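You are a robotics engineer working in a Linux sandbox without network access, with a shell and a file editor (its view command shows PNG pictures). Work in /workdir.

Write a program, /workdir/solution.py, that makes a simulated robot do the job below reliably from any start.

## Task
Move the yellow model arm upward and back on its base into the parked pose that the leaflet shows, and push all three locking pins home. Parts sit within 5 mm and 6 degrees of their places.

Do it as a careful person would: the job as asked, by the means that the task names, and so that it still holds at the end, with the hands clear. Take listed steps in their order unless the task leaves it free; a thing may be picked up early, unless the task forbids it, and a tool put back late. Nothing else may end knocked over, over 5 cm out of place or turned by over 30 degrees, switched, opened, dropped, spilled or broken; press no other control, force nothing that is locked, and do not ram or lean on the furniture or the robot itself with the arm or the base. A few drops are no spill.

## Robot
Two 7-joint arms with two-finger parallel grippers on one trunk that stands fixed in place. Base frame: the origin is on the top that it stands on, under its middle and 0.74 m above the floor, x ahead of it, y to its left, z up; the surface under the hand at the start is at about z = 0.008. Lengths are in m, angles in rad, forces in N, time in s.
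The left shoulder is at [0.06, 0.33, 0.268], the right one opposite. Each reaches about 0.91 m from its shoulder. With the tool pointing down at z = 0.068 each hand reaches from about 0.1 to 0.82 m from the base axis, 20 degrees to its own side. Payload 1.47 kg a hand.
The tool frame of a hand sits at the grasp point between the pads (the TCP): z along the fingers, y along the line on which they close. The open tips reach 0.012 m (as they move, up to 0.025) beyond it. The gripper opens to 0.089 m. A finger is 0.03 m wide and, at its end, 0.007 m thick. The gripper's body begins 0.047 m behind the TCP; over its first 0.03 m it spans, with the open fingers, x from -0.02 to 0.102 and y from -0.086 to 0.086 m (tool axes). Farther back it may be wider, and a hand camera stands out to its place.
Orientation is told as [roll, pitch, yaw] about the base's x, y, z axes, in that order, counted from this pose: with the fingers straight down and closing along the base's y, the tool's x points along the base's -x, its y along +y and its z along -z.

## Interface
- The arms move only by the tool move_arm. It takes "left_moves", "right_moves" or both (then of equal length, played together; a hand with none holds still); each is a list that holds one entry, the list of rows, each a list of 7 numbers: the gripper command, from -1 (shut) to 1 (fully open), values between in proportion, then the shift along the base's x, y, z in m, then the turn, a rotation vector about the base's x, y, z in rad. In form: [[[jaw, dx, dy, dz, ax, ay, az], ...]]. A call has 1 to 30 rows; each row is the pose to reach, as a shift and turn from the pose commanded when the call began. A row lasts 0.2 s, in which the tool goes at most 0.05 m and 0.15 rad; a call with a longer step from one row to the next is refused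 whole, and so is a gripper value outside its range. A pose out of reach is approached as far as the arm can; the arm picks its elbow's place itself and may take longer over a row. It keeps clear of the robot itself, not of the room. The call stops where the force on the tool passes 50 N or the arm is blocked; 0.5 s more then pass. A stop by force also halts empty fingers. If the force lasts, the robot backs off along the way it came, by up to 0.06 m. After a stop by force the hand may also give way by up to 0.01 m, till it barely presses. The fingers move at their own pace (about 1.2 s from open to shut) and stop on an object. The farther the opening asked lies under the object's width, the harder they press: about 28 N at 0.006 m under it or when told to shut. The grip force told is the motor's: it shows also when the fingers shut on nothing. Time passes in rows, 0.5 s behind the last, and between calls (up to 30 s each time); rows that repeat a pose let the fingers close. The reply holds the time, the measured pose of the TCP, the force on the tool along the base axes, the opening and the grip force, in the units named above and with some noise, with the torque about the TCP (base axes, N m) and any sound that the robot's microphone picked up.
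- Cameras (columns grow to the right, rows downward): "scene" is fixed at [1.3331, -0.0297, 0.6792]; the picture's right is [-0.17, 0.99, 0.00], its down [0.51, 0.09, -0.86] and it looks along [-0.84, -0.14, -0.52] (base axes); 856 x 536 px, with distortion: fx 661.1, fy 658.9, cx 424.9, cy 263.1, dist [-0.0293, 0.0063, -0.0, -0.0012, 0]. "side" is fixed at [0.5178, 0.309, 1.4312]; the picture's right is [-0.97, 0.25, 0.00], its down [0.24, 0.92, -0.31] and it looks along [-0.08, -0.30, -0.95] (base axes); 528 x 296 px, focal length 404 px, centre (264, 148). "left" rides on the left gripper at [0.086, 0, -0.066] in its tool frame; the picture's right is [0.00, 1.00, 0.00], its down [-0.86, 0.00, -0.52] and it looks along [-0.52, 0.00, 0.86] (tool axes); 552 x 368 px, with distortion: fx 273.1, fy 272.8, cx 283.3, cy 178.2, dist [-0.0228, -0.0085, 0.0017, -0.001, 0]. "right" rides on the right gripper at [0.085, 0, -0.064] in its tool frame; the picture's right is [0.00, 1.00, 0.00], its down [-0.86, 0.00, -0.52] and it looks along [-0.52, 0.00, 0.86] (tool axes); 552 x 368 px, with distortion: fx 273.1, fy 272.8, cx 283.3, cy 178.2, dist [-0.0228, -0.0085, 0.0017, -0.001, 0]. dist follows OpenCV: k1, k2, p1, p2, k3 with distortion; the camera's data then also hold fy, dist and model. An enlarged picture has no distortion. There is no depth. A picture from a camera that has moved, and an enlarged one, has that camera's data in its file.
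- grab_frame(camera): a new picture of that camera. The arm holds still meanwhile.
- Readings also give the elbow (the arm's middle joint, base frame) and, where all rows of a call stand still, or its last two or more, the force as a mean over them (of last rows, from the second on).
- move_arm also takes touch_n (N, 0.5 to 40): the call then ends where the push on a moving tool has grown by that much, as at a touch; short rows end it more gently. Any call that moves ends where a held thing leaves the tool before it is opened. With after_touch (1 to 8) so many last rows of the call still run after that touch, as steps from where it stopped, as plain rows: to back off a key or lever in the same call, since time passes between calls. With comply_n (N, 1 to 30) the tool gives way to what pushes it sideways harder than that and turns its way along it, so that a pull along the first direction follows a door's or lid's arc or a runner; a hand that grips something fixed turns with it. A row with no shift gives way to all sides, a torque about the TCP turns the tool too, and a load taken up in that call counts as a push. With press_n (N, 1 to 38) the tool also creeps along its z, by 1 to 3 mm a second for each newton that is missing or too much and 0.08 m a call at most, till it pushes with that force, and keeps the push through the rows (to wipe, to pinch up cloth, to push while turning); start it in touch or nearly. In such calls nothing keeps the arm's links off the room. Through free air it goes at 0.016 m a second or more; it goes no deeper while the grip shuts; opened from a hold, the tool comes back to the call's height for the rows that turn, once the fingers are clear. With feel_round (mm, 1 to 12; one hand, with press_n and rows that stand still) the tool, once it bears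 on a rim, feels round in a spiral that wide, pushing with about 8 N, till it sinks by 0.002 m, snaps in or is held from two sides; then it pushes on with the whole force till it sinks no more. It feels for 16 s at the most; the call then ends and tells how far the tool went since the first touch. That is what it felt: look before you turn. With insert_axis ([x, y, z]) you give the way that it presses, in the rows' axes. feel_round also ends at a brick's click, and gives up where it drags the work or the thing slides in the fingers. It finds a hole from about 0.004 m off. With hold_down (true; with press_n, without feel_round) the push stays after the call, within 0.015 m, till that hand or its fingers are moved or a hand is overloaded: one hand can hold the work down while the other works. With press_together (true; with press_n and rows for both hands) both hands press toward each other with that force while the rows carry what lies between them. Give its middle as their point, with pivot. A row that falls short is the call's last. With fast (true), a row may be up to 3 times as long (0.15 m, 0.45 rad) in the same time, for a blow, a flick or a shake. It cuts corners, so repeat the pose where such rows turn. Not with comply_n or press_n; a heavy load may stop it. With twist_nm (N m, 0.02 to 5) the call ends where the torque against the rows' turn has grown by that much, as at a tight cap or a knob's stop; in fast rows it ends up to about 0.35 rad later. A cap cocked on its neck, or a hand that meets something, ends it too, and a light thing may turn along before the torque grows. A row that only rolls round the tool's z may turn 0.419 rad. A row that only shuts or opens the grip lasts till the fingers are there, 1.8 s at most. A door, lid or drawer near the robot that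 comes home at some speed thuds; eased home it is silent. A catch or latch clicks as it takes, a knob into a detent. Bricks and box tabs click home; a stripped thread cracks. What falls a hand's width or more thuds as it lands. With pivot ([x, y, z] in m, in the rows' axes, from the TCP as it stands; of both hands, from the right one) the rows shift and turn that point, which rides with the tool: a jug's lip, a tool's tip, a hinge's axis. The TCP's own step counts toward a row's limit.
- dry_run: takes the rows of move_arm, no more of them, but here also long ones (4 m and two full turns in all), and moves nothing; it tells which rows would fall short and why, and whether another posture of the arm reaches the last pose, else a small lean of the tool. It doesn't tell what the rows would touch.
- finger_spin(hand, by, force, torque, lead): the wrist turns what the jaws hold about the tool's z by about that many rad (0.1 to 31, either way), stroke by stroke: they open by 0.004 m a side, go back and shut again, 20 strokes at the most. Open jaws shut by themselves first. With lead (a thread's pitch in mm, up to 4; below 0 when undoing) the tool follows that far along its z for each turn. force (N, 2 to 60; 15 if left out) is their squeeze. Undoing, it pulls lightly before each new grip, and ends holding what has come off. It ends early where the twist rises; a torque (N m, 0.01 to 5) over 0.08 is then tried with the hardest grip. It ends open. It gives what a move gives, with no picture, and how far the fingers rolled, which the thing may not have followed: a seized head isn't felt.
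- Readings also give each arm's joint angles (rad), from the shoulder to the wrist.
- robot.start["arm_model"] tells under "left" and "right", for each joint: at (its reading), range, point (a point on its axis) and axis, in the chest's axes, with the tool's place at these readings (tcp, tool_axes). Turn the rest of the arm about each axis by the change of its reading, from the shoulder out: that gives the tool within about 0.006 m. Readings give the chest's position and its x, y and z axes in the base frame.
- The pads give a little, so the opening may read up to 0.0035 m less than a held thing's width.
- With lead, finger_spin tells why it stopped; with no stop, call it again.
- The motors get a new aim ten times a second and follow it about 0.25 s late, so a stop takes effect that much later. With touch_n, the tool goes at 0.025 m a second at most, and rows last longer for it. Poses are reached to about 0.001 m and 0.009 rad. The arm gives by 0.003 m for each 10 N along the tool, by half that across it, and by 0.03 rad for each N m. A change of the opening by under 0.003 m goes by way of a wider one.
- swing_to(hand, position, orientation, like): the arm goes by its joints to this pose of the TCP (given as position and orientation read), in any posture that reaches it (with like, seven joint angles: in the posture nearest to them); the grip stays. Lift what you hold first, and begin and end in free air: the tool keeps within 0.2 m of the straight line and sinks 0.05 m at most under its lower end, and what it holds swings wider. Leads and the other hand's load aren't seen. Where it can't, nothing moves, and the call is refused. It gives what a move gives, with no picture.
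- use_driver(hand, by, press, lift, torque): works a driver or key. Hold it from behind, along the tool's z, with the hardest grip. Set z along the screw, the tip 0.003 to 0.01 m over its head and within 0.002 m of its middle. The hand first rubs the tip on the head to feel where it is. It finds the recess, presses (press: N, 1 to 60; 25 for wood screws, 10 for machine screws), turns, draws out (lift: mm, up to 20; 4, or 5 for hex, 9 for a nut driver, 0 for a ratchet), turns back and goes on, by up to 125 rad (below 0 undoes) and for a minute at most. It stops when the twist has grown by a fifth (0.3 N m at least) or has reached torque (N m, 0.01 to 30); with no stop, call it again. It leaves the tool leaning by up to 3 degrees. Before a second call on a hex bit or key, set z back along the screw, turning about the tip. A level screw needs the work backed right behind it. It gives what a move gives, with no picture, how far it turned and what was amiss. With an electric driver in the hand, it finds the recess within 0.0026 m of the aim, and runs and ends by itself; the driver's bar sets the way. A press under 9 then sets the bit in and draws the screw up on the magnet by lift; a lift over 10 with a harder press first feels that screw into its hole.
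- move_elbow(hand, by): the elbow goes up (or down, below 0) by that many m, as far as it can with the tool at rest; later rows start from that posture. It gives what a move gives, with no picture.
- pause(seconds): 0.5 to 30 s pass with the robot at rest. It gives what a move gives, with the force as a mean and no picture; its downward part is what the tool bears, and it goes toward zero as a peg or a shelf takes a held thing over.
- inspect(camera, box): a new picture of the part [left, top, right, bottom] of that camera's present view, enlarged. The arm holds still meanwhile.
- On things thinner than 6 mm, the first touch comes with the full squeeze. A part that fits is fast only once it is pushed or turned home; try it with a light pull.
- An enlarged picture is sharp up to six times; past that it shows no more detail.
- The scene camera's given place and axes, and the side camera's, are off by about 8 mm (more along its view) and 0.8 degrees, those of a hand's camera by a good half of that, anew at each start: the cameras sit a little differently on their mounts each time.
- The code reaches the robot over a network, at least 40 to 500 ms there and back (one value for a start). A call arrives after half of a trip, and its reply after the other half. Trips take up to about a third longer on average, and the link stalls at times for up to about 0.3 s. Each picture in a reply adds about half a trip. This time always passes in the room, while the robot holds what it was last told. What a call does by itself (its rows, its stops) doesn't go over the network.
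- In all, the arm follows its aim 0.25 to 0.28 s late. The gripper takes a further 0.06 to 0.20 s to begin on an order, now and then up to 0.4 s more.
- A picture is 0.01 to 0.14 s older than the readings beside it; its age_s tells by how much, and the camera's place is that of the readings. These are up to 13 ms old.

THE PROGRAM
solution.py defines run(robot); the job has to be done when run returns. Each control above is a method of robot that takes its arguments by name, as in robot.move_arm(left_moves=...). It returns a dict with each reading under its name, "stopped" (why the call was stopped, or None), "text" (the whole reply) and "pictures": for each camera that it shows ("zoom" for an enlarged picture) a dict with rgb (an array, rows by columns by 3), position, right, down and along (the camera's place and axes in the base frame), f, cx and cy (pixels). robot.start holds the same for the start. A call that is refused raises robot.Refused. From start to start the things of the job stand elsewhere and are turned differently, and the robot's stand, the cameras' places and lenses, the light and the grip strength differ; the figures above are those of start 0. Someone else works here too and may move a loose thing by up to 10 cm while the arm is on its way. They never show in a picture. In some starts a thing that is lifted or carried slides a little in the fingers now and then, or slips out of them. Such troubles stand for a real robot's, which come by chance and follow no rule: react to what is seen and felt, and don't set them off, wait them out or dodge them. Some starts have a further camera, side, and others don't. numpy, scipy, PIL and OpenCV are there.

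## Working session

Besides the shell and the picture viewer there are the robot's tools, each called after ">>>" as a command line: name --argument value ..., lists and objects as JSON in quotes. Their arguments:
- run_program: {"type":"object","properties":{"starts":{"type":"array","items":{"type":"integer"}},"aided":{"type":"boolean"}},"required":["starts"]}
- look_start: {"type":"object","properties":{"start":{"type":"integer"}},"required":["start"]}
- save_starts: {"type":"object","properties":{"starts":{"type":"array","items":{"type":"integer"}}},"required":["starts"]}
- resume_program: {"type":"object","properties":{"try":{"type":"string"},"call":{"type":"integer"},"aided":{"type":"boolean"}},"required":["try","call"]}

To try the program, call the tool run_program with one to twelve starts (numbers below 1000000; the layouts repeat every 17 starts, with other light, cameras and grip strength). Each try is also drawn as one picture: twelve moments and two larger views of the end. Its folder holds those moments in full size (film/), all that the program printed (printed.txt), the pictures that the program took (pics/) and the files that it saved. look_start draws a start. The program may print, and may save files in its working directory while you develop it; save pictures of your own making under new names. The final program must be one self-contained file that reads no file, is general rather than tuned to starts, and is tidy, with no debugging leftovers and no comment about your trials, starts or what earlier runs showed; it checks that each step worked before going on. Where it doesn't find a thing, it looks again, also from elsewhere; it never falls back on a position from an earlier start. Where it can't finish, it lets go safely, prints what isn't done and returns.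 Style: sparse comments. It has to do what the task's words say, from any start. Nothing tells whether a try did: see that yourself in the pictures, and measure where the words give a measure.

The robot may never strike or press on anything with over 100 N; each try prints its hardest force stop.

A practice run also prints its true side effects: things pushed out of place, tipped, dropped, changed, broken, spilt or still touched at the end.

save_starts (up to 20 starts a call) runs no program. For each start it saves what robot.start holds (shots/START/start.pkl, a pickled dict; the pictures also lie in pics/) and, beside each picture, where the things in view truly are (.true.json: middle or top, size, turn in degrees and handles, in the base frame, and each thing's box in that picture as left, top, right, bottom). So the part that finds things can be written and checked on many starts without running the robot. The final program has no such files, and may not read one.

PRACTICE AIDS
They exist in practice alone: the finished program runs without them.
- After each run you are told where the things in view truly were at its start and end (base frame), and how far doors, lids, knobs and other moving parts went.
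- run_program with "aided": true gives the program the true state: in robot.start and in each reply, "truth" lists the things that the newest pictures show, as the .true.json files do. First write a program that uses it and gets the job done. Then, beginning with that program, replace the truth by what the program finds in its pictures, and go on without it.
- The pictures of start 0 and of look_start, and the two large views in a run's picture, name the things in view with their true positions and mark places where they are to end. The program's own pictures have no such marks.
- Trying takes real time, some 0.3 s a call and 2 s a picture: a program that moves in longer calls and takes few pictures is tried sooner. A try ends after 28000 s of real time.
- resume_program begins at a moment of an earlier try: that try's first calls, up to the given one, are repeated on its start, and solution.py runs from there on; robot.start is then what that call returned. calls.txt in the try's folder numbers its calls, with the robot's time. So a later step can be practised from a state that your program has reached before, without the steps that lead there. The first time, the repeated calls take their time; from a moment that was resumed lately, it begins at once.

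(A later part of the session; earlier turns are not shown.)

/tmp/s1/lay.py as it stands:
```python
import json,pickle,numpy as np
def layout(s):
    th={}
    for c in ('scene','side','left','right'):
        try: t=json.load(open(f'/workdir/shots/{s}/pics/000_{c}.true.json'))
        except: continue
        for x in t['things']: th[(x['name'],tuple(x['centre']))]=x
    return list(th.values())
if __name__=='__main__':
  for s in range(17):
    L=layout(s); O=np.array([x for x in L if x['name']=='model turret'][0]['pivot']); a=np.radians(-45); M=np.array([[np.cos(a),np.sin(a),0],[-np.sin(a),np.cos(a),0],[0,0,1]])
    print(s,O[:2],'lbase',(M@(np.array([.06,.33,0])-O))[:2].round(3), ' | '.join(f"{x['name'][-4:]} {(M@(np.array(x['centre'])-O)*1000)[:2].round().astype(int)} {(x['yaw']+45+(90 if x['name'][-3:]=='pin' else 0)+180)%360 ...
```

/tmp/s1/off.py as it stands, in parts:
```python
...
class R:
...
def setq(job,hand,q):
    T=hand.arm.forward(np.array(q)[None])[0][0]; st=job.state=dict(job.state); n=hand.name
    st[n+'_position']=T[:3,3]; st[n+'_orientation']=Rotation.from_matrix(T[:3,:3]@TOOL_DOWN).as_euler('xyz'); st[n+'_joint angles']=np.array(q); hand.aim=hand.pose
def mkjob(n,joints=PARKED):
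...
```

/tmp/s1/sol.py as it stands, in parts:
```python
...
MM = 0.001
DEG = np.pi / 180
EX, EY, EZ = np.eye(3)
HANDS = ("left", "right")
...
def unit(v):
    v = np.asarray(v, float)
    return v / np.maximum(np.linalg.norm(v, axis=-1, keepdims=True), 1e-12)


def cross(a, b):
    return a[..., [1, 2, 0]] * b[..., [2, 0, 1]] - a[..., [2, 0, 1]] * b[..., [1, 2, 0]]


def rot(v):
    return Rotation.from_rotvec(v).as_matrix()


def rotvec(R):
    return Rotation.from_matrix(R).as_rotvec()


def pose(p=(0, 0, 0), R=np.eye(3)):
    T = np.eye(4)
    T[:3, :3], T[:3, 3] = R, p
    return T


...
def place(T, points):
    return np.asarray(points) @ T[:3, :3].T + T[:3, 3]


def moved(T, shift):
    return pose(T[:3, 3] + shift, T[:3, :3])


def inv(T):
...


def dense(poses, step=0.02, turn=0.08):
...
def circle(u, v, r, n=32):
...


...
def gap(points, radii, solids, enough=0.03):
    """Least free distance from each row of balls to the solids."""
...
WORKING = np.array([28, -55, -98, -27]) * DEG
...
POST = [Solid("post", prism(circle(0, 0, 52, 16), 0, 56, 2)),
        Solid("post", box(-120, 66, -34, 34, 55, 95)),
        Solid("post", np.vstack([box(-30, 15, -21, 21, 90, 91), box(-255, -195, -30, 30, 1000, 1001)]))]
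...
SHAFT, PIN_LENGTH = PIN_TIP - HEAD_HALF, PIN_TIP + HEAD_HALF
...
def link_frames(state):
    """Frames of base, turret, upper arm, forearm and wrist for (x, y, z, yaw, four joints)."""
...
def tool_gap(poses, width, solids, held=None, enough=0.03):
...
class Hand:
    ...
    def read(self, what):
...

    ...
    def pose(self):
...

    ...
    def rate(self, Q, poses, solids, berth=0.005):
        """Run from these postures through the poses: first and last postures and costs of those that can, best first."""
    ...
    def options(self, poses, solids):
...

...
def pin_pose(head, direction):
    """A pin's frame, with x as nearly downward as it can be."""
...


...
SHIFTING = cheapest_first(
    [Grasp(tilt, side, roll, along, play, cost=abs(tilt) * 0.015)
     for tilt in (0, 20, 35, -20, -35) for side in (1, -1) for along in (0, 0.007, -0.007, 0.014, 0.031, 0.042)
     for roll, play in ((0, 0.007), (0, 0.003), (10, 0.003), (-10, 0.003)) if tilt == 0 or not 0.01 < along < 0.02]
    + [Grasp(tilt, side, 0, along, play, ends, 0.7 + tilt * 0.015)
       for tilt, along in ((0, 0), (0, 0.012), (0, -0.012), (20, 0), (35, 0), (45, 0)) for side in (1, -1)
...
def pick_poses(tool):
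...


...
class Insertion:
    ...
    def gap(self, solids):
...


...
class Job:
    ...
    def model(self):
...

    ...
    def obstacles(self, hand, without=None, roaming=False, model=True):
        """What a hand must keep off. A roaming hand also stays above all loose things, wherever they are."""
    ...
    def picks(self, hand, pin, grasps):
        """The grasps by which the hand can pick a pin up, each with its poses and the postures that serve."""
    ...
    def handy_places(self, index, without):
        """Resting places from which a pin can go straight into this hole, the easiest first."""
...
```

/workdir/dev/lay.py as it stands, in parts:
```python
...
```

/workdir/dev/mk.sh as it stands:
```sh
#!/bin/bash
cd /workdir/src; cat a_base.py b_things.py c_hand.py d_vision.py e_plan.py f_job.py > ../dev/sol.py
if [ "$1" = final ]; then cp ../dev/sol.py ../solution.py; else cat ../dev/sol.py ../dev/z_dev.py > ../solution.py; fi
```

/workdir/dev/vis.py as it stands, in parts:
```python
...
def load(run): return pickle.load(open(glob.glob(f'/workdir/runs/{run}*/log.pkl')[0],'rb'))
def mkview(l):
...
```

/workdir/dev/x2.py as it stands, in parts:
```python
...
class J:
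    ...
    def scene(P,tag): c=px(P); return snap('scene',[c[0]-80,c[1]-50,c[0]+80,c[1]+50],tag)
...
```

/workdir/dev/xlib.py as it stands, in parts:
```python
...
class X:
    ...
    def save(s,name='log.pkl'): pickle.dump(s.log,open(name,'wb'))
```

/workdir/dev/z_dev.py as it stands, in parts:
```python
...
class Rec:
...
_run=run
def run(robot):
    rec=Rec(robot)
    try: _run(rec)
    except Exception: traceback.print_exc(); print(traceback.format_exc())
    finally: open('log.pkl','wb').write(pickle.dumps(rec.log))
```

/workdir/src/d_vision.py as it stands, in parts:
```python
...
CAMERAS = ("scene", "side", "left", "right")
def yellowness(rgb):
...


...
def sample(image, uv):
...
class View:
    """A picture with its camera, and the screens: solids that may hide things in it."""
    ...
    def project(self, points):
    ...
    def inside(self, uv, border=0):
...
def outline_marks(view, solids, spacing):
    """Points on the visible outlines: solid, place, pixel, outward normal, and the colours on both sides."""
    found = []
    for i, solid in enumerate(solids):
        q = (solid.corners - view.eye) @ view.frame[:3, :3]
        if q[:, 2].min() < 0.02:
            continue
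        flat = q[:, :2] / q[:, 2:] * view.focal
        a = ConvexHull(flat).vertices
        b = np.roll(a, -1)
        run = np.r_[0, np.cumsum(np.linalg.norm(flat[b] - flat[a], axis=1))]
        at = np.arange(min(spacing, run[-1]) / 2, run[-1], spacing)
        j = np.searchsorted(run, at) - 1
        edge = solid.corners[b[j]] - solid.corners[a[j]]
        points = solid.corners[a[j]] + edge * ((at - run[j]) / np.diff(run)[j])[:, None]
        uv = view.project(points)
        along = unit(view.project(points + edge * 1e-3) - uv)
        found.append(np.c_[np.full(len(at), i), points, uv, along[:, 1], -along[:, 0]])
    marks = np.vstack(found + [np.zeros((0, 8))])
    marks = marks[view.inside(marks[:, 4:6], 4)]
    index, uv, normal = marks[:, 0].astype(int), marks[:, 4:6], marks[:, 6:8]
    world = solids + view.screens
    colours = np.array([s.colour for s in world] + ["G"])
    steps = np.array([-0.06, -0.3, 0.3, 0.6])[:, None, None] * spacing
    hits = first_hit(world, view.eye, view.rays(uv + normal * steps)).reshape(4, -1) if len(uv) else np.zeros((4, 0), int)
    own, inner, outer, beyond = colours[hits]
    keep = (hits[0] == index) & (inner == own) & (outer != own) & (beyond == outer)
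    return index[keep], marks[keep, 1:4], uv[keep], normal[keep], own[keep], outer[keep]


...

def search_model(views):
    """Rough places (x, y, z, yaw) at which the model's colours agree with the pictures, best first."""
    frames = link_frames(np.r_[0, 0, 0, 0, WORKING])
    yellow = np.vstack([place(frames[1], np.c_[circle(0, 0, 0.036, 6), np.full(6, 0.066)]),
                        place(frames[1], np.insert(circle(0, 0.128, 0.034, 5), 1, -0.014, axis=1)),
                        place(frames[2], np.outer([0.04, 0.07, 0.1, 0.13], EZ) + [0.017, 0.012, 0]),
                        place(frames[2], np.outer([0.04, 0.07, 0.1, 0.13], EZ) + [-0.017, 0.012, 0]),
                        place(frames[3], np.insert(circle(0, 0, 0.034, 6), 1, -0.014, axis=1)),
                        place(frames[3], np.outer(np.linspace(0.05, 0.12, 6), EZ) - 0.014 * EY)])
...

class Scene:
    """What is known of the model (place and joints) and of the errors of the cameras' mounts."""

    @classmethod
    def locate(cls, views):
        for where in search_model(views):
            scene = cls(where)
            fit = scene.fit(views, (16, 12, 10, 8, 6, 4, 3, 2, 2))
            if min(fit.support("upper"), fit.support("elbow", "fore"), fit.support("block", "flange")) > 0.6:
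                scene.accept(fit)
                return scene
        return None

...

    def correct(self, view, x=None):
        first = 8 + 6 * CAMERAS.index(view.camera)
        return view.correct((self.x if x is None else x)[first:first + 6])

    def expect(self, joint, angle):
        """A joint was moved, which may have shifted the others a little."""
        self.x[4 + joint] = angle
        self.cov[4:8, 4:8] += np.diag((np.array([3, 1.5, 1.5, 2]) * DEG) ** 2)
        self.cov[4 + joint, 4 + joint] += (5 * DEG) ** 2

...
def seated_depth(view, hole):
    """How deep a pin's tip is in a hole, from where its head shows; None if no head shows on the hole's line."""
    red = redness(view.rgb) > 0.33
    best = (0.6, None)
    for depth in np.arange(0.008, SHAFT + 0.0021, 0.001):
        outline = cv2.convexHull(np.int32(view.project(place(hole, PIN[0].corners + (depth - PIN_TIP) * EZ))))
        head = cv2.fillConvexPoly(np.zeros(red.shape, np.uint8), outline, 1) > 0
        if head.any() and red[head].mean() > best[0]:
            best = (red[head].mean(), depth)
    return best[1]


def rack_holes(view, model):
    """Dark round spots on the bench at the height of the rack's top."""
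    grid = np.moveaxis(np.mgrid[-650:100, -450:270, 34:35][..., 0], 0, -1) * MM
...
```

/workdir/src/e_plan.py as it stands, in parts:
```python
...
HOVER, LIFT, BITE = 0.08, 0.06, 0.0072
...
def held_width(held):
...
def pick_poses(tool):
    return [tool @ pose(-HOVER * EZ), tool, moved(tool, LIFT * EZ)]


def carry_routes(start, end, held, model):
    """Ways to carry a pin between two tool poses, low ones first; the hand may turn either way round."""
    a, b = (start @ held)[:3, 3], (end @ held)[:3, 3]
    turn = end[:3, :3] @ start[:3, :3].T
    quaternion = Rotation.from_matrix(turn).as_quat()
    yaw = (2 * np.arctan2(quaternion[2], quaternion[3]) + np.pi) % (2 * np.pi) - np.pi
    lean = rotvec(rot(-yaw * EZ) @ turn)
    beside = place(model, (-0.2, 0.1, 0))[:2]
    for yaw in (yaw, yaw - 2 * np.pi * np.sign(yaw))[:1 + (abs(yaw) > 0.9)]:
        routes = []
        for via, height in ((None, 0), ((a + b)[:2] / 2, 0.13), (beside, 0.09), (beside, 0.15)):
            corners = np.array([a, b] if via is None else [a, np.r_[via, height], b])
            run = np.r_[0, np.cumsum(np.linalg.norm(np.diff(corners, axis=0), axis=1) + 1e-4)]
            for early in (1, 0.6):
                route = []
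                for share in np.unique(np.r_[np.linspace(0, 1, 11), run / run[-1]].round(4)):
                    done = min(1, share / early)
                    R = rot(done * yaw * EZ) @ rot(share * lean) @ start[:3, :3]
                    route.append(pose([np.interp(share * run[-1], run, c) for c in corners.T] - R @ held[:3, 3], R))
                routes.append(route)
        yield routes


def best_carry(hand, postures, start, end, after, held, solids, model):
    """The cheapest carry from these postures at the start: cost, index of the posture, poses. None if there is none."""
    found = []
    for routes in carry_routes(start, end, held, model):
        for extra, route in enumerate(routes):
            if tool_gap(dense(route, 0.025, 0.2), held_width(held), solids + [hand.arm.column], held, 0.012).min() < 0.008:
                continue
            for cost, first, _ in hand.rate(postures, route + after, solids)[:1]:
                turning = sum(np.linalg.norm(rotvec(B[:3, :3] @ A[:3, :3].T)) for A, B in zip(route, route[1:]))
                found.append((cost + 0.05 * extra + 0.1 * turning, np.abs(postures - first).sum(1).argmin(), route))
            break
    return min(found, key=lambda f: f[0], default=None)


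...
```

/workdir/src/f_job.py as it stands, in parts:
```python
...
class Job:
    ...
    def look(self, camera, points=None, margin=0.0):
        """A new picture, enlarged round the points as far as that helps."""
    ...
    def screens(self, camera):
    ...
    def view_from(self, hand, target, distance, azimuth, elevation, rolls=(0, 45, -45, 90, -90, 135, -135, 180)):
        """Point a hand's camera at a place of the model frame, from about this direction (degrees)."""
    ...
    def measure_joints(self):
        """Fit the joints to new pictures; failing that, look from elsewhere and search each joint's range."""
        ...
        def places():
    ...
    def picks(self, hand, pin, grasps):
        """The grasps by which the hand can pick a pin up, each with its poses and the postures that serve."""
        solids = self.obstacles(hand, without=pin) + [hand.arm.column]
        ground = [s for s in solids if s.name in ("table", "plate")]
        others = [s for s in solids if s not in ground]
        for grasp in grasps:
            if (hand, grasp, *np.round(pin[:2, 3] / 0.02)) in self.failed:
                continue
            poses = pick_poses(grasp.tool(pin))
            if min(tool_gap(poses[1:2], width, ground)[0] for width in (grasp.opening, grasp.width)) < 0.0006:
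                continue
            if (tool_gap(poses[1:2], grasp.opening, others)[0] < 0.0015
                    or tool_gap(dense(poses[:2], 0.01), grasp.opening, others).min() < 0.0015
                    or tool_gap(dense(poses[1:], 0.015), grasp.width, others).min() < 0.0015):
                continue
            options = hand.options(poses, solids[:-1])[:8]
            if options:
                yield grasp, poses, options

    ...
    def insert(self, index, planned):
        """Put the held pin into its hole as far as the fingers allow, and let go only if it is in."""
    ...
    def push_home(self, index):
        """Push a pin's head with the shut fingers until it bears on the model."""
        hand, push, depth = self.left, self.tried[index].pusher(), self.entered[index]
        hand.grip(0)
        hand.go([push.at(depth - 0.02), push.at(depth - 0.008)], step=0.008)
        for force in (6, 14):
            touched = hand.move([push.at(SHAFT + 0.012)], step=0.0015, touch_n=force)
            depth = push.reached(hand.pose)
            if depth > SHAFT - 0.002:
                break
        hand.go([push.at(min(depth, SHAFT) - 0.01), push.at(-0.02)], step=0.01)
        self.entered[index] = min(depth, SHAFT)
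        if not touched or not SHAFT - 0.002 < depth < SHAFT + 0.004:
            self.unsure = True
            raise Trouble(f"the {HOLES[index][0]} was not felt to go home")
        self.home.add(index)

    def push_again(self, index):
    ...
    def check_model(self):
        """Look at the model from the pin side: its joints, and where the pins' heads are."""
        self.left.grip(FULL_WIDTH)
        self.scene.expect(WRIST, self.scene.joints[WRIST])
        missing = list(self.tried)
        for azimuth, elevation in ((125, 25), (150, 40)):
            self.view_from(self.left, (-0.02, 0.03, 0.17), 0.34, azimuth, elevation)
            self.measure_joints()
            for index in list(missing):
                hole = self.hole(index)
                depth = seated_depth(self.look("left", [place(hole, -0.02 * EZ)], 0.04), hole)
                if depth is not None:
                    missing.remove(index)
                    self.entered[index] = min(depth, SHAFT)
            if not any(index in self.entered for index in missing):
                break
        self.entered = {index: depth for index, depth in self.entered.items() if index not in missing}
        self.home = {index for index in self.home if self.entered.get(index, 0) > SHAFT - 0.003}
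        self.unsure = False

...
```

```bash
cd /workdir/dev; ./mk.sh; cat > t13.py <<'EOF'
from off import *
n=int(sys.argv[1]); job=mkjob(n); rng=np.random.default_rng(n); job.entered={0:SHAFT}
job.pins=[]; out=[]
qL=job.left.joints; 
things=[s for s in job.obstacles(job.left) if s.name!='table' and s.low[2]<.03]+[job.left.arm.column,job.right.arm.column]
while len(out)<int(sys.argv[2]):
    p=np.r_[rng.uniform(-.47,-.08),rng.uniform(-.22,.24),.009]; a=rng.uniform(-np.pi,np.pi)
    P=pin_pose(place(job.model,p),job.model[:3,:3]@rot(a*EZ)@EX)
    if gap(place(P,np.outer([-.002,.002,.02,.03,.04,.051],EZ)),np.array([.009,.009,.004,.004,.004,.004]),things)<0: continue
    job.pins=[P]; r=0
    for k,hand in enumerate(job.hands):
        if k: setq(job,job.left,[1.2,0,0,1.4,0,1.4,0])
        if next(job.picks(hand,P,SHIFTING),None): r=k+1; break
    out.append((*p[:2],a,r))
out=np.array(out); np.save(f'/tmp/map{n}.npy',out); print(n,[(out[:,3]==k).mean() for k in range(3)])
im=np.full((600,700,3),255,'u1'); f=lambda p:(int(p[0]*1000+640),int(280-p[1]*1000))
for s in things+POST[:2]: cv2.polylines(im,[cv2.convexHull(np.int32([f(c) for c in place(inv(job.model),s.corners)]))],True,(90,90,90))
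for x,y,a,r in out:
    c=[(0,0,255),(0,170,0),(255,0,0)][int(r)]; cv2.circle(im,f((x,y)),3,c,-1); cv2.line(im,f((x,y)),f((x+.018*np.cos(a),y+.018*np.sin(a))),c)
cv2.imwrite(f'/tmp/map{n}.png',im)
EOF
export OMP_NUM_THREADS=1; python t13.py 0 600 & python t13.py 1 600; wait; python -c "
import cv2,numpy as np; cv2.imwrite('/workdir/pics/s.png',np.hstack([cv2.imread(f'/tmp/map{n}.png') for n in (0,1)]))"
```

```text
0 [np.float64(0.015), np.float64(0.9816666666666667), np.float64(0.0033333333333333335)]
1 [np.float64(0.051666666666666666), np.float64(0.945), np.float64(0.0033333333333333335)]
```

View /workdir/pics/s.png

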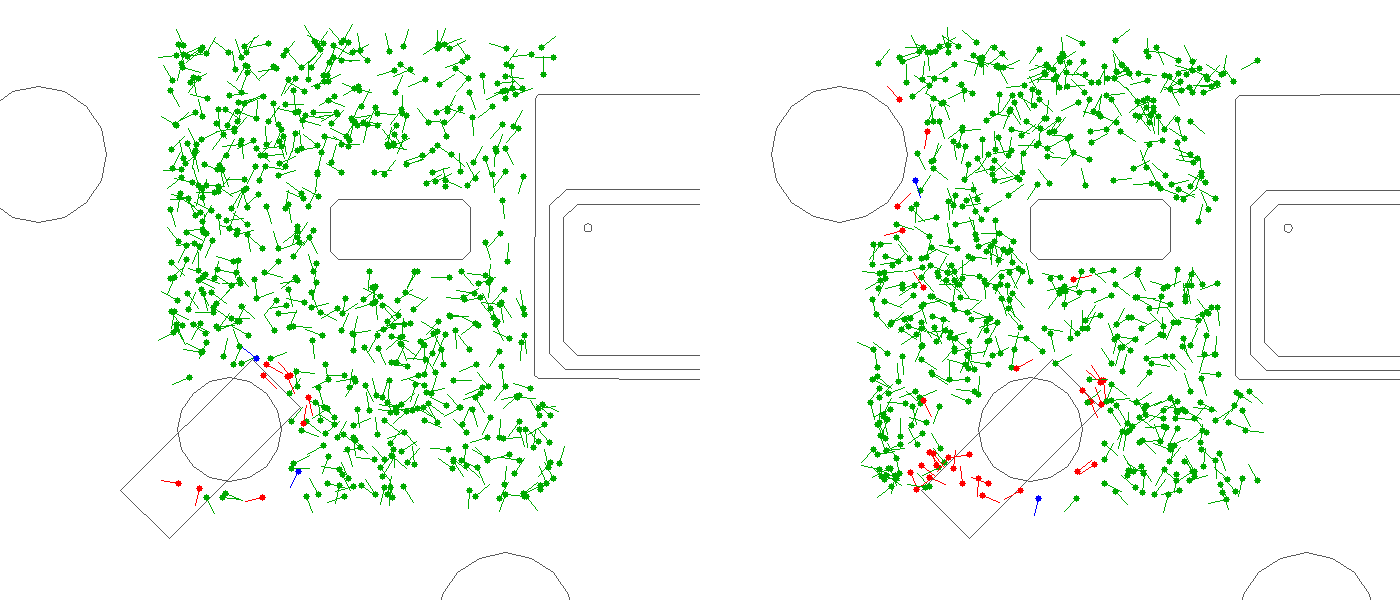

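```bash
cd /workdir; python - <<'EOF'
p='src/d_vision.py'; s=open(p).read()
a=s.index('def search_model(views):'); b=s.index('class Scene:')
s=s[:a]+'''def colour_marks():
    """Points on the model's yellow parts and on its dark parts, in its working pose."""
    frames = link_frames(np.r_[0, 0, 0, 0, WORKING])
    yellow = np.vstack([place(frames[1], np.c_[circle(0, 0, 0.036, 6), np.full(6, 0.066)]),
                        place(frames[1], np.insert(circle(0, 0.128, 0.034, 5), 1, -0.014, axis=1)),
                        place(frames[2], np.outer([0.04, 0.07, 0.1, 0.13], EZ) + [0.017, 0.012, 0]),
                        place(frames[2], np.outer([0.04, 0.07, 0.1, 0.13], EZ) + [-0.017, 0.012, 0]),
                        place(frames[3], np.insert(circle(0, 0, 0.034, 6), 1, -0.014, axis=1)),
                        place(frames[3], np.outer(np.linspace(0.05, 0.12, 6), EZ) - 0.014 * EY)])
    dark = np.vstack([np.c_[circle(0, 0, 0.075, 10), np.full(10, 0.025)], place(frames[4], [[0, 0.012, 0.03]] * 2)])
    return np.vstack([yellow, dark]), len(yellow)


MARKS, YELLOW_MARKS = colour_marks()


def colour_match(view):
    """A function that tells how well the picture's colours agree with the marks, for rows of their pixels."""
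    blur = 0.005 * view.focal[0] / np.linalg.norm(view.eye - [0.4, 0, 0.1])
    yellow = (yellowness(view.rgb) > 0.45) * 1.0
    dark = np.maximum(view.rgb.max(2) < 0.5 * np.median(view.rgb), 0.6 * yellow)
    yellow, dark = (cv2.GaussianBlur(np.float32(mask), (0, 0), blur) for mask in (yellow, dark))

    def match(uv):
        shown = np.hstack([sample(yellow, uv[:, :YELLOW_MARKS]), sample(dark, uv[:, YELLOW_MARKS:])])
        return (shown * view.inside(uv)).mean(1)

    return match


def search_model(views):
    """Rough places (x, y, z, yaw) at which the model's colours agree with the pictures, best first."""
    matches = [colour_match(view) for view in views]

    def score(places):
        world = MARKS @ rot(np.outer(places[:, 2], EZ)).transpose(0, 2, 1) + (places * (1, 1, 0))[:, None]
        return sum(match(view.project(world)) * (1 if view.camera == "scene" else 0.4)
                   for view, match in zip(views, matches))

    grid = np.mgrid[0.1:0.8:0.015, -0.55:0.5:0.015, 0:2 * np.pi:12 * DEG].reshape(3, -1).T
    scores = np.concatenate([score(part) for part in np.array_split(grid, 40)])
    for _ in range(25):
        best = grid[scores.argmax()]
        scores[(np.abs(grid[:, :2] - best[:2]).max(1) < 0.02) & (np.cos(grid[:, 2] - best[2]) > 0.95)] = 0
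        yield np.r_[best[:2], 0, best[2]]


'''+s[b:]
s=s.replace('''            fit = scene.fit(views, (16, 12, 10, 8, 6, 4, 3, 2, 2))
            if min(''','''            fit = scene.fit(views, (16, 12, 10, 8, 6, 4))
            fit = scene.fit(views, (12, 8, 6, 4, 3, 2, 2), scene.aimed(fit.x, views))
            if min(''')
s=s.replace('''    def expect(self, joint, angle):''','''    def aimed(self, x, views):
        """These values with each fixed camera panned and tilted till its colours agree with the model's place."""
        x, turns = x.copy(), np.mgrid[-0.05:0.05:0.002, -0.05:0.05:0.002].reshape(2, -1).T
        for name, view in {view.camera: view for view in views if view.camera not in HANDS}.items():
            uv = self.correct(view, x).project(place(link_frames(x)[0], MARKS))
            pan, tilt = turns[colour_match(view)(uv + turns[:, None] * view.focal).argmax()]
            x[self.mount(name)] += (0, 0, 0, tilt, -pan, 0)
        return x

    def expect(self, joint, angle):''')
s=s.replace('''    def correct(self, view, x=None):
        first = 8 + 6 * CAMERAS.index(view.camera)
        return view.correct((self.x if x is None else x)[first:first + 6])
''','''    @staticmethod
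    def mount(camera):
        return np.arange(6) + 8 + 6 * CAMERAS.index(camera)

    def correct(self, view, x=None):
        return view.correct((self.x if x is None else x)[self.mount(view.camera)])
''')
s=s.replace('''    """How deep a pin's tip is in a hole, from where its head shows; None if no head shows on the hole's line."""''','''    """How deep a pin is in a hole, from where its head shows; None if no head shows on the hole's line."""''')
s=s.replace('''            best = (red[head].mean(), depth)
    return best[1]
''','''            best = (red[head].mean(), depth)
    if best[1] is None:
        return None
    slant = np.linalg.norm(cross(unit(hole[:3, 3] - view.eye), hole[:3, 2]))
    return SHAFT if (SHAFT - best[1]) * slant < 0.002 else best[1]
''')
open(p,'w').write(s)

p='src/e_plan.py'; s=open(p).read()
s=s.replace('''    found = []
    for routes in carry_routes(start, end, held, model):
        for extra, route in enumerate(routes):
            if tool_gap(dense(route, 0.025, 0.2), held_width(held), solids + [hand.arm.column], held, 0.012).min() < 0.008:
                continue
''','''    found = []
    for routes in carry_routes(start, end, held, model):
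        for extra, route in enumerate(routes):
            poses = dense(route, 0.025, 0.2)
            free = tool_gap(poses, held_width(held), solids + [hand.arm.column], held, 0.012)
            if (free < np.minimum(0.008, max(free[0], 0) + 0.001 * np.arange(len(free)) - 0.0005)).any():
                continue
''')
open(p,'w').write(s)

p='src/f_job.py'; s=open(p).read()
s=s.replace('''        for azimuth, elevation in ((125, 25), (150, 40)):
            self.view_from(self.left, (-0.02, 0.03, 0.17), 0.34, azimuth, elevation)
            self.measure_joints()
            for index in list(missing):
                hole = self.hole(index)
                depth = seated_depth(self.look("left", [place(hole, -0.02 * EZ)], 0.04), hole)
                if depth is not None:
                    missing.remove(index)
                    self.entered[index] = min(depth, SHAFT)
''','''        for azimuth, elevation in ((135, 25), (150, 40)):
            self.view_from(self.left, (-0.02, 0.03, 0.17), 0.34, azimuth, elevation)
            views = {index: self.look("left", [place(self.hole(index), -0.02 * EZ)], 0.04) for index in missing}
            self.measure_joints()
            for index, view in views.items():
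                depth = seated_depth(self.scene.correct(view), self.hole(index))
                if depth is not None:
                    missing.remove(index)
                    self.entered[index] = depth
''')
s=s.replace("if self.entered.get(index, 0) > SHAFT - 0.003}","if self.entered.get(index) == SHAFT}")
s=s.replace('''        self.home.add(index)
''','''        self.entered[index] = SHAFT
        self.home.add(index)
''')
open(p,'w').write(s)
EOF
dev/mk.sh; cd dev; cat > t14.py <<'EOF'
from off import *
from vis import *
import sys
for run in sys.argv[1:]:
    L=load(run); n=int(glob.glob(f'/workdir/runs/{run}*')[0].split('start')[1]); job=Job(R(n))
    views=[View(p,name,job.screens(name)) for name,p in job.robot.start['pictures'].items()]
    for l in L:
        if l['tag']!='look_at_model' or abs(l['x'][0]-L[0]['x'][0])>1e-9: break
        views.append(mkview(l)[0])
    t=time.time(); sc=Scene.locate(views); print(run,len(views),'%.1fs'%(time.time()-t),sc.x[:3]*1000,sc.x[3:8]/DEG,sc.x[8:26]*1000)
    s2=Scene(np.zeros(4)); s2.x=sc.x; s2.cov=sc.cov*1e-4
    print('   ',[(v.camera,round(s2.fit([v],(2,)).good.mean(),2)) for v in views if v.camera!='right'])
EOF
export OMP_NUM_THREADS=1; python t14.py 015_start4 015_start1 015_start3 014_start2 014_start5 013 2>&1 | sed 's/np.float64//g' | cut -c1-230 & python sim.py 1:2 3:2 10:2 0:3 6:3 4:4 2:6 > /tmp/a.txt; wait; cut -c1-220 /tmp/a.txt
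```

```text
015_start4 10 5.9s [ 325.4 -113.5    0.1] [314.9  27.9 -55.  -98.  -27.5] [ -1.6  -1.8  10.5  -0.1  13.9  -3.3   2.8  -1.2  -3.9 -11.   -0.9   1.9  -1.   -7.3   7.3  -3.8  -5.8  -1.2]
    [('scene', (0.71)), ('left', (0.65)), ('side', (0.78)), ('left', (0.93)), ('left', (0.79)), ('left', (0.92)), ('left', (0.87)), ('scene', (0.84)), ('side', (0.88))]
015_start1 10 6.2s [ 325.4 -113.1   -0.2] [314.9  27.9 -55.  -97.9 -26.8] [ -2.7  -1.2  12.8  -2.2  -5.4  -9.6  -2.5   1.3  -5.  -11.   -1.9  -5.1   1.6  -0.2  -1.3 -10.6   6.7  -2.9]
    [('scene', (0.8)), ('left', (0.9)), ('side', (0.86)), ('left', (0.91)), ('left', (0.8)), ('left', (0.88)), ('left', (0.88)), ('scene', (0.82)), ('side', (0.88))]
015_start3 10 5.9s [ 325.  -113.4   -0.2] [315.   27.9 -55.1 -98.  -27.9] [ 1.6  3.8  5.2 -0.3 13.4 -2.6 -2.7 -9.5  3.9  8.5 -4.2 -0.2 -2.4  2.3  0.7 -4.   7.8  1.2]
    [('scene', (0.94)), ('left', (0.85)), ('side', (0.9)), ('left', (0.94)), ('left', (0.78)), ('left', (0.86)), ('left', (0.8)), ('scene', (0.89)), ('side', (0.92))]
014_start2 10 5.8s [ 325.1 -113.3   -0. ] [314.9  27.8 -55.  -98.  -27.5] [ -1.5  -5.    2.2  -3.   -6.3   0.6  -1.5   0.7   1.7 -11.1  -3.7   1.5  -3.8   1.6   1.1  -3.3   5.3  -2.4]
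    [('scene', (0.67)), ('left', (0.74)), ('side', (0.79)), ('left', (0.93)), ('left', (0.78)), ('left', (0.78)), ('left', (0.84)), ('scene', (0.83)), ('side', (0.93))]
014_start5 10 6.1s [ 396.2 -183.8   -0.7] [315.   27.9 -55.  -97.9 -26.6] [ -3.    2.5 -12.7  -6.4  -3.4   4.    1.8   0.9  -1.5  -2.8   0.7  -6.    5.7   0.5  -5.5  -3.6   1.1   1.5]
    [('scene', (0.92)), ('left', (0.79)), ('side', (0.77)), ('left', (0.94)), ('left', (0.79)), ('left', (0.83)), ('left', (0.82)), ('scene', (0.88)), ('side', (0.92))]
013 10 5.8s [ 395.8 -183.4   -1.1] [314.9  27.8 -55.  -97.9 -26.5] [ -4.6  -2.7 -14.9  -1.3  -2.2  -5.2  -0.8  -4.9  -3.8  -4.3  -5.9   1.7   0.9   1.1  -1.9  -1.2  -1.6  -9. ]
    [('scene', (0.84)), ('left', (0.77)), ('side', (0.89)), ('left', (0.91)), ('left', (0.78)), ('left', (0.81)), ('left', (0.84)), ('scene', (0.8)), ('side', (0.94))]
1 2 FAIL [[-227.0, -74.0, 179]] 29s L(-197,116,103) L(-102,-133,180)shift0.3 L(-180,160,-90) ['no hand gets at a loose pin', 'no hand gets at a loose pin']
3 2 FAIL [[-244.0, -138.0, -55]] 103s L(-216,127,-4)shift0.0 L(-180,160,180) R(-118,22,91)shiftE1.1 L(-180,160,180) ['no hand gets at a loose pin', 'no hand gets at a loose pin']
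10 2 ok 5s L(-195,153,93) L(-124,118,-52) L(-333,-41,-61) 
0 3 FAIL [[-360.0, -56.0, -143]] 111s L(-211,153,16) L(-202,-83,149)shift0.0 L(-260,160,-135) ['no hand gets at a loose pin', 'no hand gets at a loose pin']
6 3 FAIL [[-412.0, -39.0, -57]] 45s L(-192,-99,67) L(-154,115,167)shift0.0 L(-260,160,-135) ['no hand gets at a loose pin', 'no hand gets at a loose pin']
4 4 FAIL [[-298.0, -82.0, -7]] 5s L(-222,188,-137) L(-372,134,-32)shift0.5 L(-180,160,90) ['no hand gets at a loose pin', 'no hand gets at a loose pin']
2 6 FAIL [[-269.0, -90.0, -178]] 2s L(-145,167,163) L(-228,143,164) ['no hand gets at a loose pin', 'no hand gets at a loose pin']
```

```bash
cd /workdir/dev; cat > t8.py <<'EOF'
from off import *
from collections import Counter
for n,x,y,h in ((1,-227,-74,179),(3,-244,-138,-55),(0,-360,-56,-143),(6,-412,-39,-57)):
    job=mkjob(n); pin=pin_pose(place(job.model,np.array([x,y,9])*MM),job.model[:3,:3]@rot(h*DEG*EZ)@EX); job.pins=[pin]; job.entered={0:SHAFT,1:SHAFT}
    hand=job.left; L=list(job.picks(hand,pin,SHIFTING)); pl=job.handy_places(2,pin); print(n,len(L),len(pl),[ (np.round(place(inv(job.model),P[:3,3])[:2]*1000).tolist(), round(np.arctan2(*(inv(job.model)@P)[1::-1,2])/DEG)) for P in pl])
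    solids=job.obstacles(hand,pin)
    for g,poses,opt in L[:4]:
        lifted=np.array([l for _,_,l in opt]); C=Counter()
        for P in pl:
            tool=P@inv(g.pin); hover,tool,above=pick_poses(tool)
            if not hand.options([above,tool,hover],solids): C['end']+=1; continue
            for routes in carry_routes(poses[2],above,g.pin,job.model):
                for route in routes:
                    D=dense(route,.025,.2); free=tool_gap(D,held_width(g.pin),solids+[hand.arm.column],g.pin,.012)
                    if (free < np.minimum(0.008, max(free[0], 0) + 0.001 * np.arange(len(free)) - 0.0005)).any():
                        C['gap '+min((tool_gap(D,held_width(g.pin),[s],g.pin).min(),s.name) for s in solids+[hand.arm.column])[1]]+=1
                    else: C['rate',bool(hand.rate(lifted,route+[tool,hover],solids))]+=1
        print('  ',g.cost,g.pin[:3,2],g.width,dict(C))
EOF
OMP_NUM_THREADS=1 python t8.py | cut -c1-260
```

```text
1 2 5 [([-180.0, 160.0], -135), ([-180.0, 160.0], 180), ([-180.0, 160.0], -90), ([-180.0, 160.0], 90), ([-180.0, 160.0], 135)]
   1.48 [0.94  0.    0.342] 0.018000000000000002 {'gap elbow': 38, ('rate', False): 16, 'gap post': 2}
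   1.48 [-0.94   0.     0.342] 0.018000000000000002 {'gap elbow': 40, ('rate', False): 9, ('rate', True): 7}
3 9 5 [([-180.0, 160.0], 180), ([-180.0, 160.0], -135), ([-180.0, 160.0], -90), ([-180.0, 160.0], 90), ([-180.0, 160.0], 135)]
   1.54 [ 0.94  -0.    -0.342] 0.008 {'end': 1, 'gap post': 40, 'gap elbow': 16}
   1.54 [-0.94  -0.    -0.342] 0.008 {'end': 2, 'gap post': 26, 'gap elbow': 14}
   1.6800000000000002 [1. 0. 0.] 0.008 {'gap post': 72}
   1.94 [ 0.94  -0.    -0.342] 0.008 {'end': 1, 'gap post': 40, 'gap elbow': 16}
0 34 5 [([-260.0, 160.0], -135), ([-260.0, 160.0], 180), ([-260.0, 160.0], -90), ([-260.0, 160.0], 135), ([-260.0, 160.0], 90)]
   0.3 [0.94  0.    0.342] 0.018000000000000002 {'gap post': 64}
   0.3 [-0.94   0.     0.342] 0.018000000000000002 {'gap post': 64}
   0.525 [0.819 0.    0.574] 0.018000000000000002 {'gap post': 47, 'end': 1, 'gap elbow': 1}
   0.5800000000000001 [0.94  0.    0.342] 0.018000000000000002 {'gap post': 64}
6 3 5 [([-260.0, 160.0], 180), ([-260.0, 160.0], -135), ([-260.0, 160.0], -90), ([-260.0, 160.0], 135), ([-260.0, 160.0], 90)]
   0.9 [-1.  0.  0.] 0.018000000000000002 {'gap post': 72}
   1.1800000000000002 [-1.  0.  0.] 0.018000000000000002 {'gap post': 72}
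   1.1800000000000002 [-1.  0.  0.] 0.018000000000000002 {'gap post': 72}
```

```bash
cd /workdir; python - <<'EOF'
p='src/e_plan.py'; s=open(p).read()
a=s.index('    beside = place(model'); b=s.index('def best_carry')
s=s[:a]+'''    beside, off_post = place(model, (-0.2, 0.1, 0)), a + 0.08 * unit(a * (1, 1, 0))
    vias = ((a + b) / 2, np.r_[(a + b)[:2] / 2, 0.13], beside + 0.09 * EZ, beside + 0.15 * EZ, off_post)

    def route(via, yaw, begin, finish):
        run = np.cumsum([0, np.linalg.norm(via - a) + 1e-4, np.linalg.norm(b - via) + 1e-4])
        poses = []
        for share in np.unique(np.r_[np.linspace(0, 1, 11), run / run[-1]].round(4)):
            turned, leant = np.interp(share, (begin, finish), (0, 1)), np.interp(share, (begin, 1), (0, 1))
            R = rot(turned * yaw * EZ) @ rot(leant * lean) @ start[:3, :3]
            head = [np.interp(share * run[-1], run, c) for c in zip(a, via, b)]
            poses.append(pose(head - R @ held[:3, 3], R))
        return poses

    for way in (yaw, yaw - 2 * np.pi * np.sign(yaw))[:1 + (abs(yaw) > 0.9)]:
        yield (route(via, way, *timing) for via in vias for timing in ((0, 1), (0, 0.6), (0.4, 1)))


'''+s[b:]
s=s.replace('''            for cost, first, _ in hand.rate(postures, route + after, solids)[:1]:
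                turning = sum(np.linalg.norm(rotvec(B[:3, :3] @ A[:3, :3].T)) for A, B in zip(route, route[1:]))
                found.append((cost + 0.05 * extra + 0.1 * turning, np.abs(postures - first).sum(1).argmin(), route))
            break
''','''            rated = hand.rate(postures, route + after, solids)
            for cost, first, _ in rated[:1]:
                turning = sum(np.linalg.norm(rotvec(B[:3, :3] @ A[:3, :3].T)) for A, B in zip(route, route[1:]))
                found.append((cost + 0.04 * extra + 0.1 * turning, np.abs(postures - first).sum(1).argmin(), route))
            chances -= 1
            if rated or not chances:
                break
''')
s=s.replace('''    for routes in carry_routes(start, end, held, model):
        for extra''','''    for routes in carry_routes(start, end, held, model):
        chances = 3
        for extra''')
open(p,'w').write(s)
EOF
dev/mk.sh; cd dev; export OMP_NUM_THREADS=1;  python sim.py 1:2 3:2 2 > /tmp/b.txt & python sim.py 0:3 6:3 0 > /tmp/a.txt; wait; cut -c1-220 /tmp/b.txt /tmp/a.txt
```

```text
1 2 ok 50s L(-197,116,103) L(-227,-74,179)shift1.5 L(-180,160,90) L(-102,-133,180)shift0.3 L(-180,160,-90) 
3 2 FAIL [[-244.0, -138.0, -55]] 216s L(-216,127,-4)shift0.0 L(-180,160,180) R(-118,22,91)shiftE1.1 L(-180,160,180) ['no hand gets at a loose pin', 'no hand gets at a loose pin']
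2 None ok 11s L(-145,167,163) L(-228,143,164) L(-235,-15,-153) 
0 3 FAIL [[-360.0, -56.0, -143]] 235s L(-211,153,16) L(-202,-83,149)shift0.0 L(-260,160,-135) ['no hand gets at a loose pin', 'no hand gets at a loose pin']
6 3 FAIL [[-412.0, -39.0, -57]] 102s L(-192,-99,67) L(-154,115,167)shift0.0 L(-260,160,-135) ['no hand gets at a loose pin', 'no hand gets at a loose pin']
0 None ok 27s L(-211,153,16) L(-360,6,-135) L(-202,-83,149) 
```

```bash
cd /workdir; python - <<'EOF'
p='src/e_plan.py'; s=open(p).read()
s=s.replace('''    return [tool @ pose(-HOVER * EZ), tool, moved(tool, LIFT * EZ)]
''','''    """Above the pin, at it, and lifted: beside the post, slantwise from under its bracket."""
    from_post = tool[:3, 3] * (1, 1, 0)
    aside = 0.04 * unit(from_post) * (np.linalg.norm(from_post) < 0.125)
    return [tool @ pose(-HOVER * EZ), tool, moved(tool, LIFT * EZ + aside)]
''')
s=s.replace('''    found = []
    for routes in carry_routes(start, end, held, model):''','''    found = []
    if not hand.options([end] + after, solids):
        return None
    for routes in carry_routes(start, end, held, model):''')
open(p,'w').write(s)
p='src/f_job.py'; s=open(p).read()
s=s.replace('''or tool_gap(dense(poses[1:], 0.015), grasp.width, others).min() < 0.0015):''','''or tool_gap(dense(poses[1:], 0.015)[1:], grasp.width, others, grasp.pin).min() < 0):''')
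open(p,'w').write(s)
EOF
dev/mk.sh; cd dev; export OMP_NUM_THREADS=1;  python sim.py 1:2 3:2 2 4:4 > /tmp/b.txt & python sim.py 0:3 6:3 0 2:6 > /tmp/a.txt; wait; cut -c1-220 /tmp/b.txt /tmp/a.txt
```

```text
1 2 ok 46s L(-197,116,103) L(-227,-74,179)shiftE1.3 L(-180,160,180) L(-102,-133,180)shift0.3 L(-180,160,-90) 
3 2 ok 57s L(-244,-138,-55)shift1.7 L(-180,-100,45) L(-216,127,-4)shift0.0 L(-180,160,180) L(-118,22,91)shiftE1.1 L(-180,160,180) 
2 None ok 11s L(-145,167,163) L(-228,143,164) L(-235,-15,-153) 
4 4 FAIL [[-298.0, -82.0, -7]] 8s L(-222,188,-137) L(-372,134,-32)shift0.5 L(-180,160,90) ['no hand gets at a loose pin', 'no hand gets at a loose pin']
0 3 ok 20s L(-360,-56,-143) L(-202,-83,149)shift0.0 L(-300,160,-135) L(-211,153,16) 
6 3 ok 9s L(-192,-99,67) L(-154,115,167)shift0.0 L(-260,160,-135) L(-412,-39,-57) 
0 None ok 22s L(-211,153,16) L(-360,6,-135) L(-202,-83,149) 
2 6 FAIL [[-269.0, -90.0, -178]] 4s L(-145,167,163) L(-228,143,164) ['no hand gets at a loose pin', 'no hand gets at a loose pin']
```

```bash
cd /workdir; python - <<'EOF'
p='dev/z_dev.py'; s=open(p).read()
s=s.replace('''def run(robot):
    rec=Rec(robot)
    try: _run(rec)
    except Exception: traceback.print_exc(); print(traceback.format_exc())
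    finally: open('log.pkl','wb').write(pickle.dumps(rec.log))''','''def run(robot):
    import io, contextlib
    rec=Rec(robot); buf=io.StringIO()
    try:
        with contextlib.redirect_stdout(buf):
            try: _run(rec)
            except Exception: print(traceback.format_exc())
    finally:
        open('log.pkl','wb').write(pickle.dumps(rec.log)); open('trace.txt','w').write(buf.getvalue())
        print('\\n'.join(l[:150] for l in buf.getvalue().split('\\n') if l[:1] not in '[ ' or l.startswith(('   #','   REF','   DRY','  File'))))''')
open(p,'w').write(s)
EOF
dev/mk.sh
```

```text
(no output)
```

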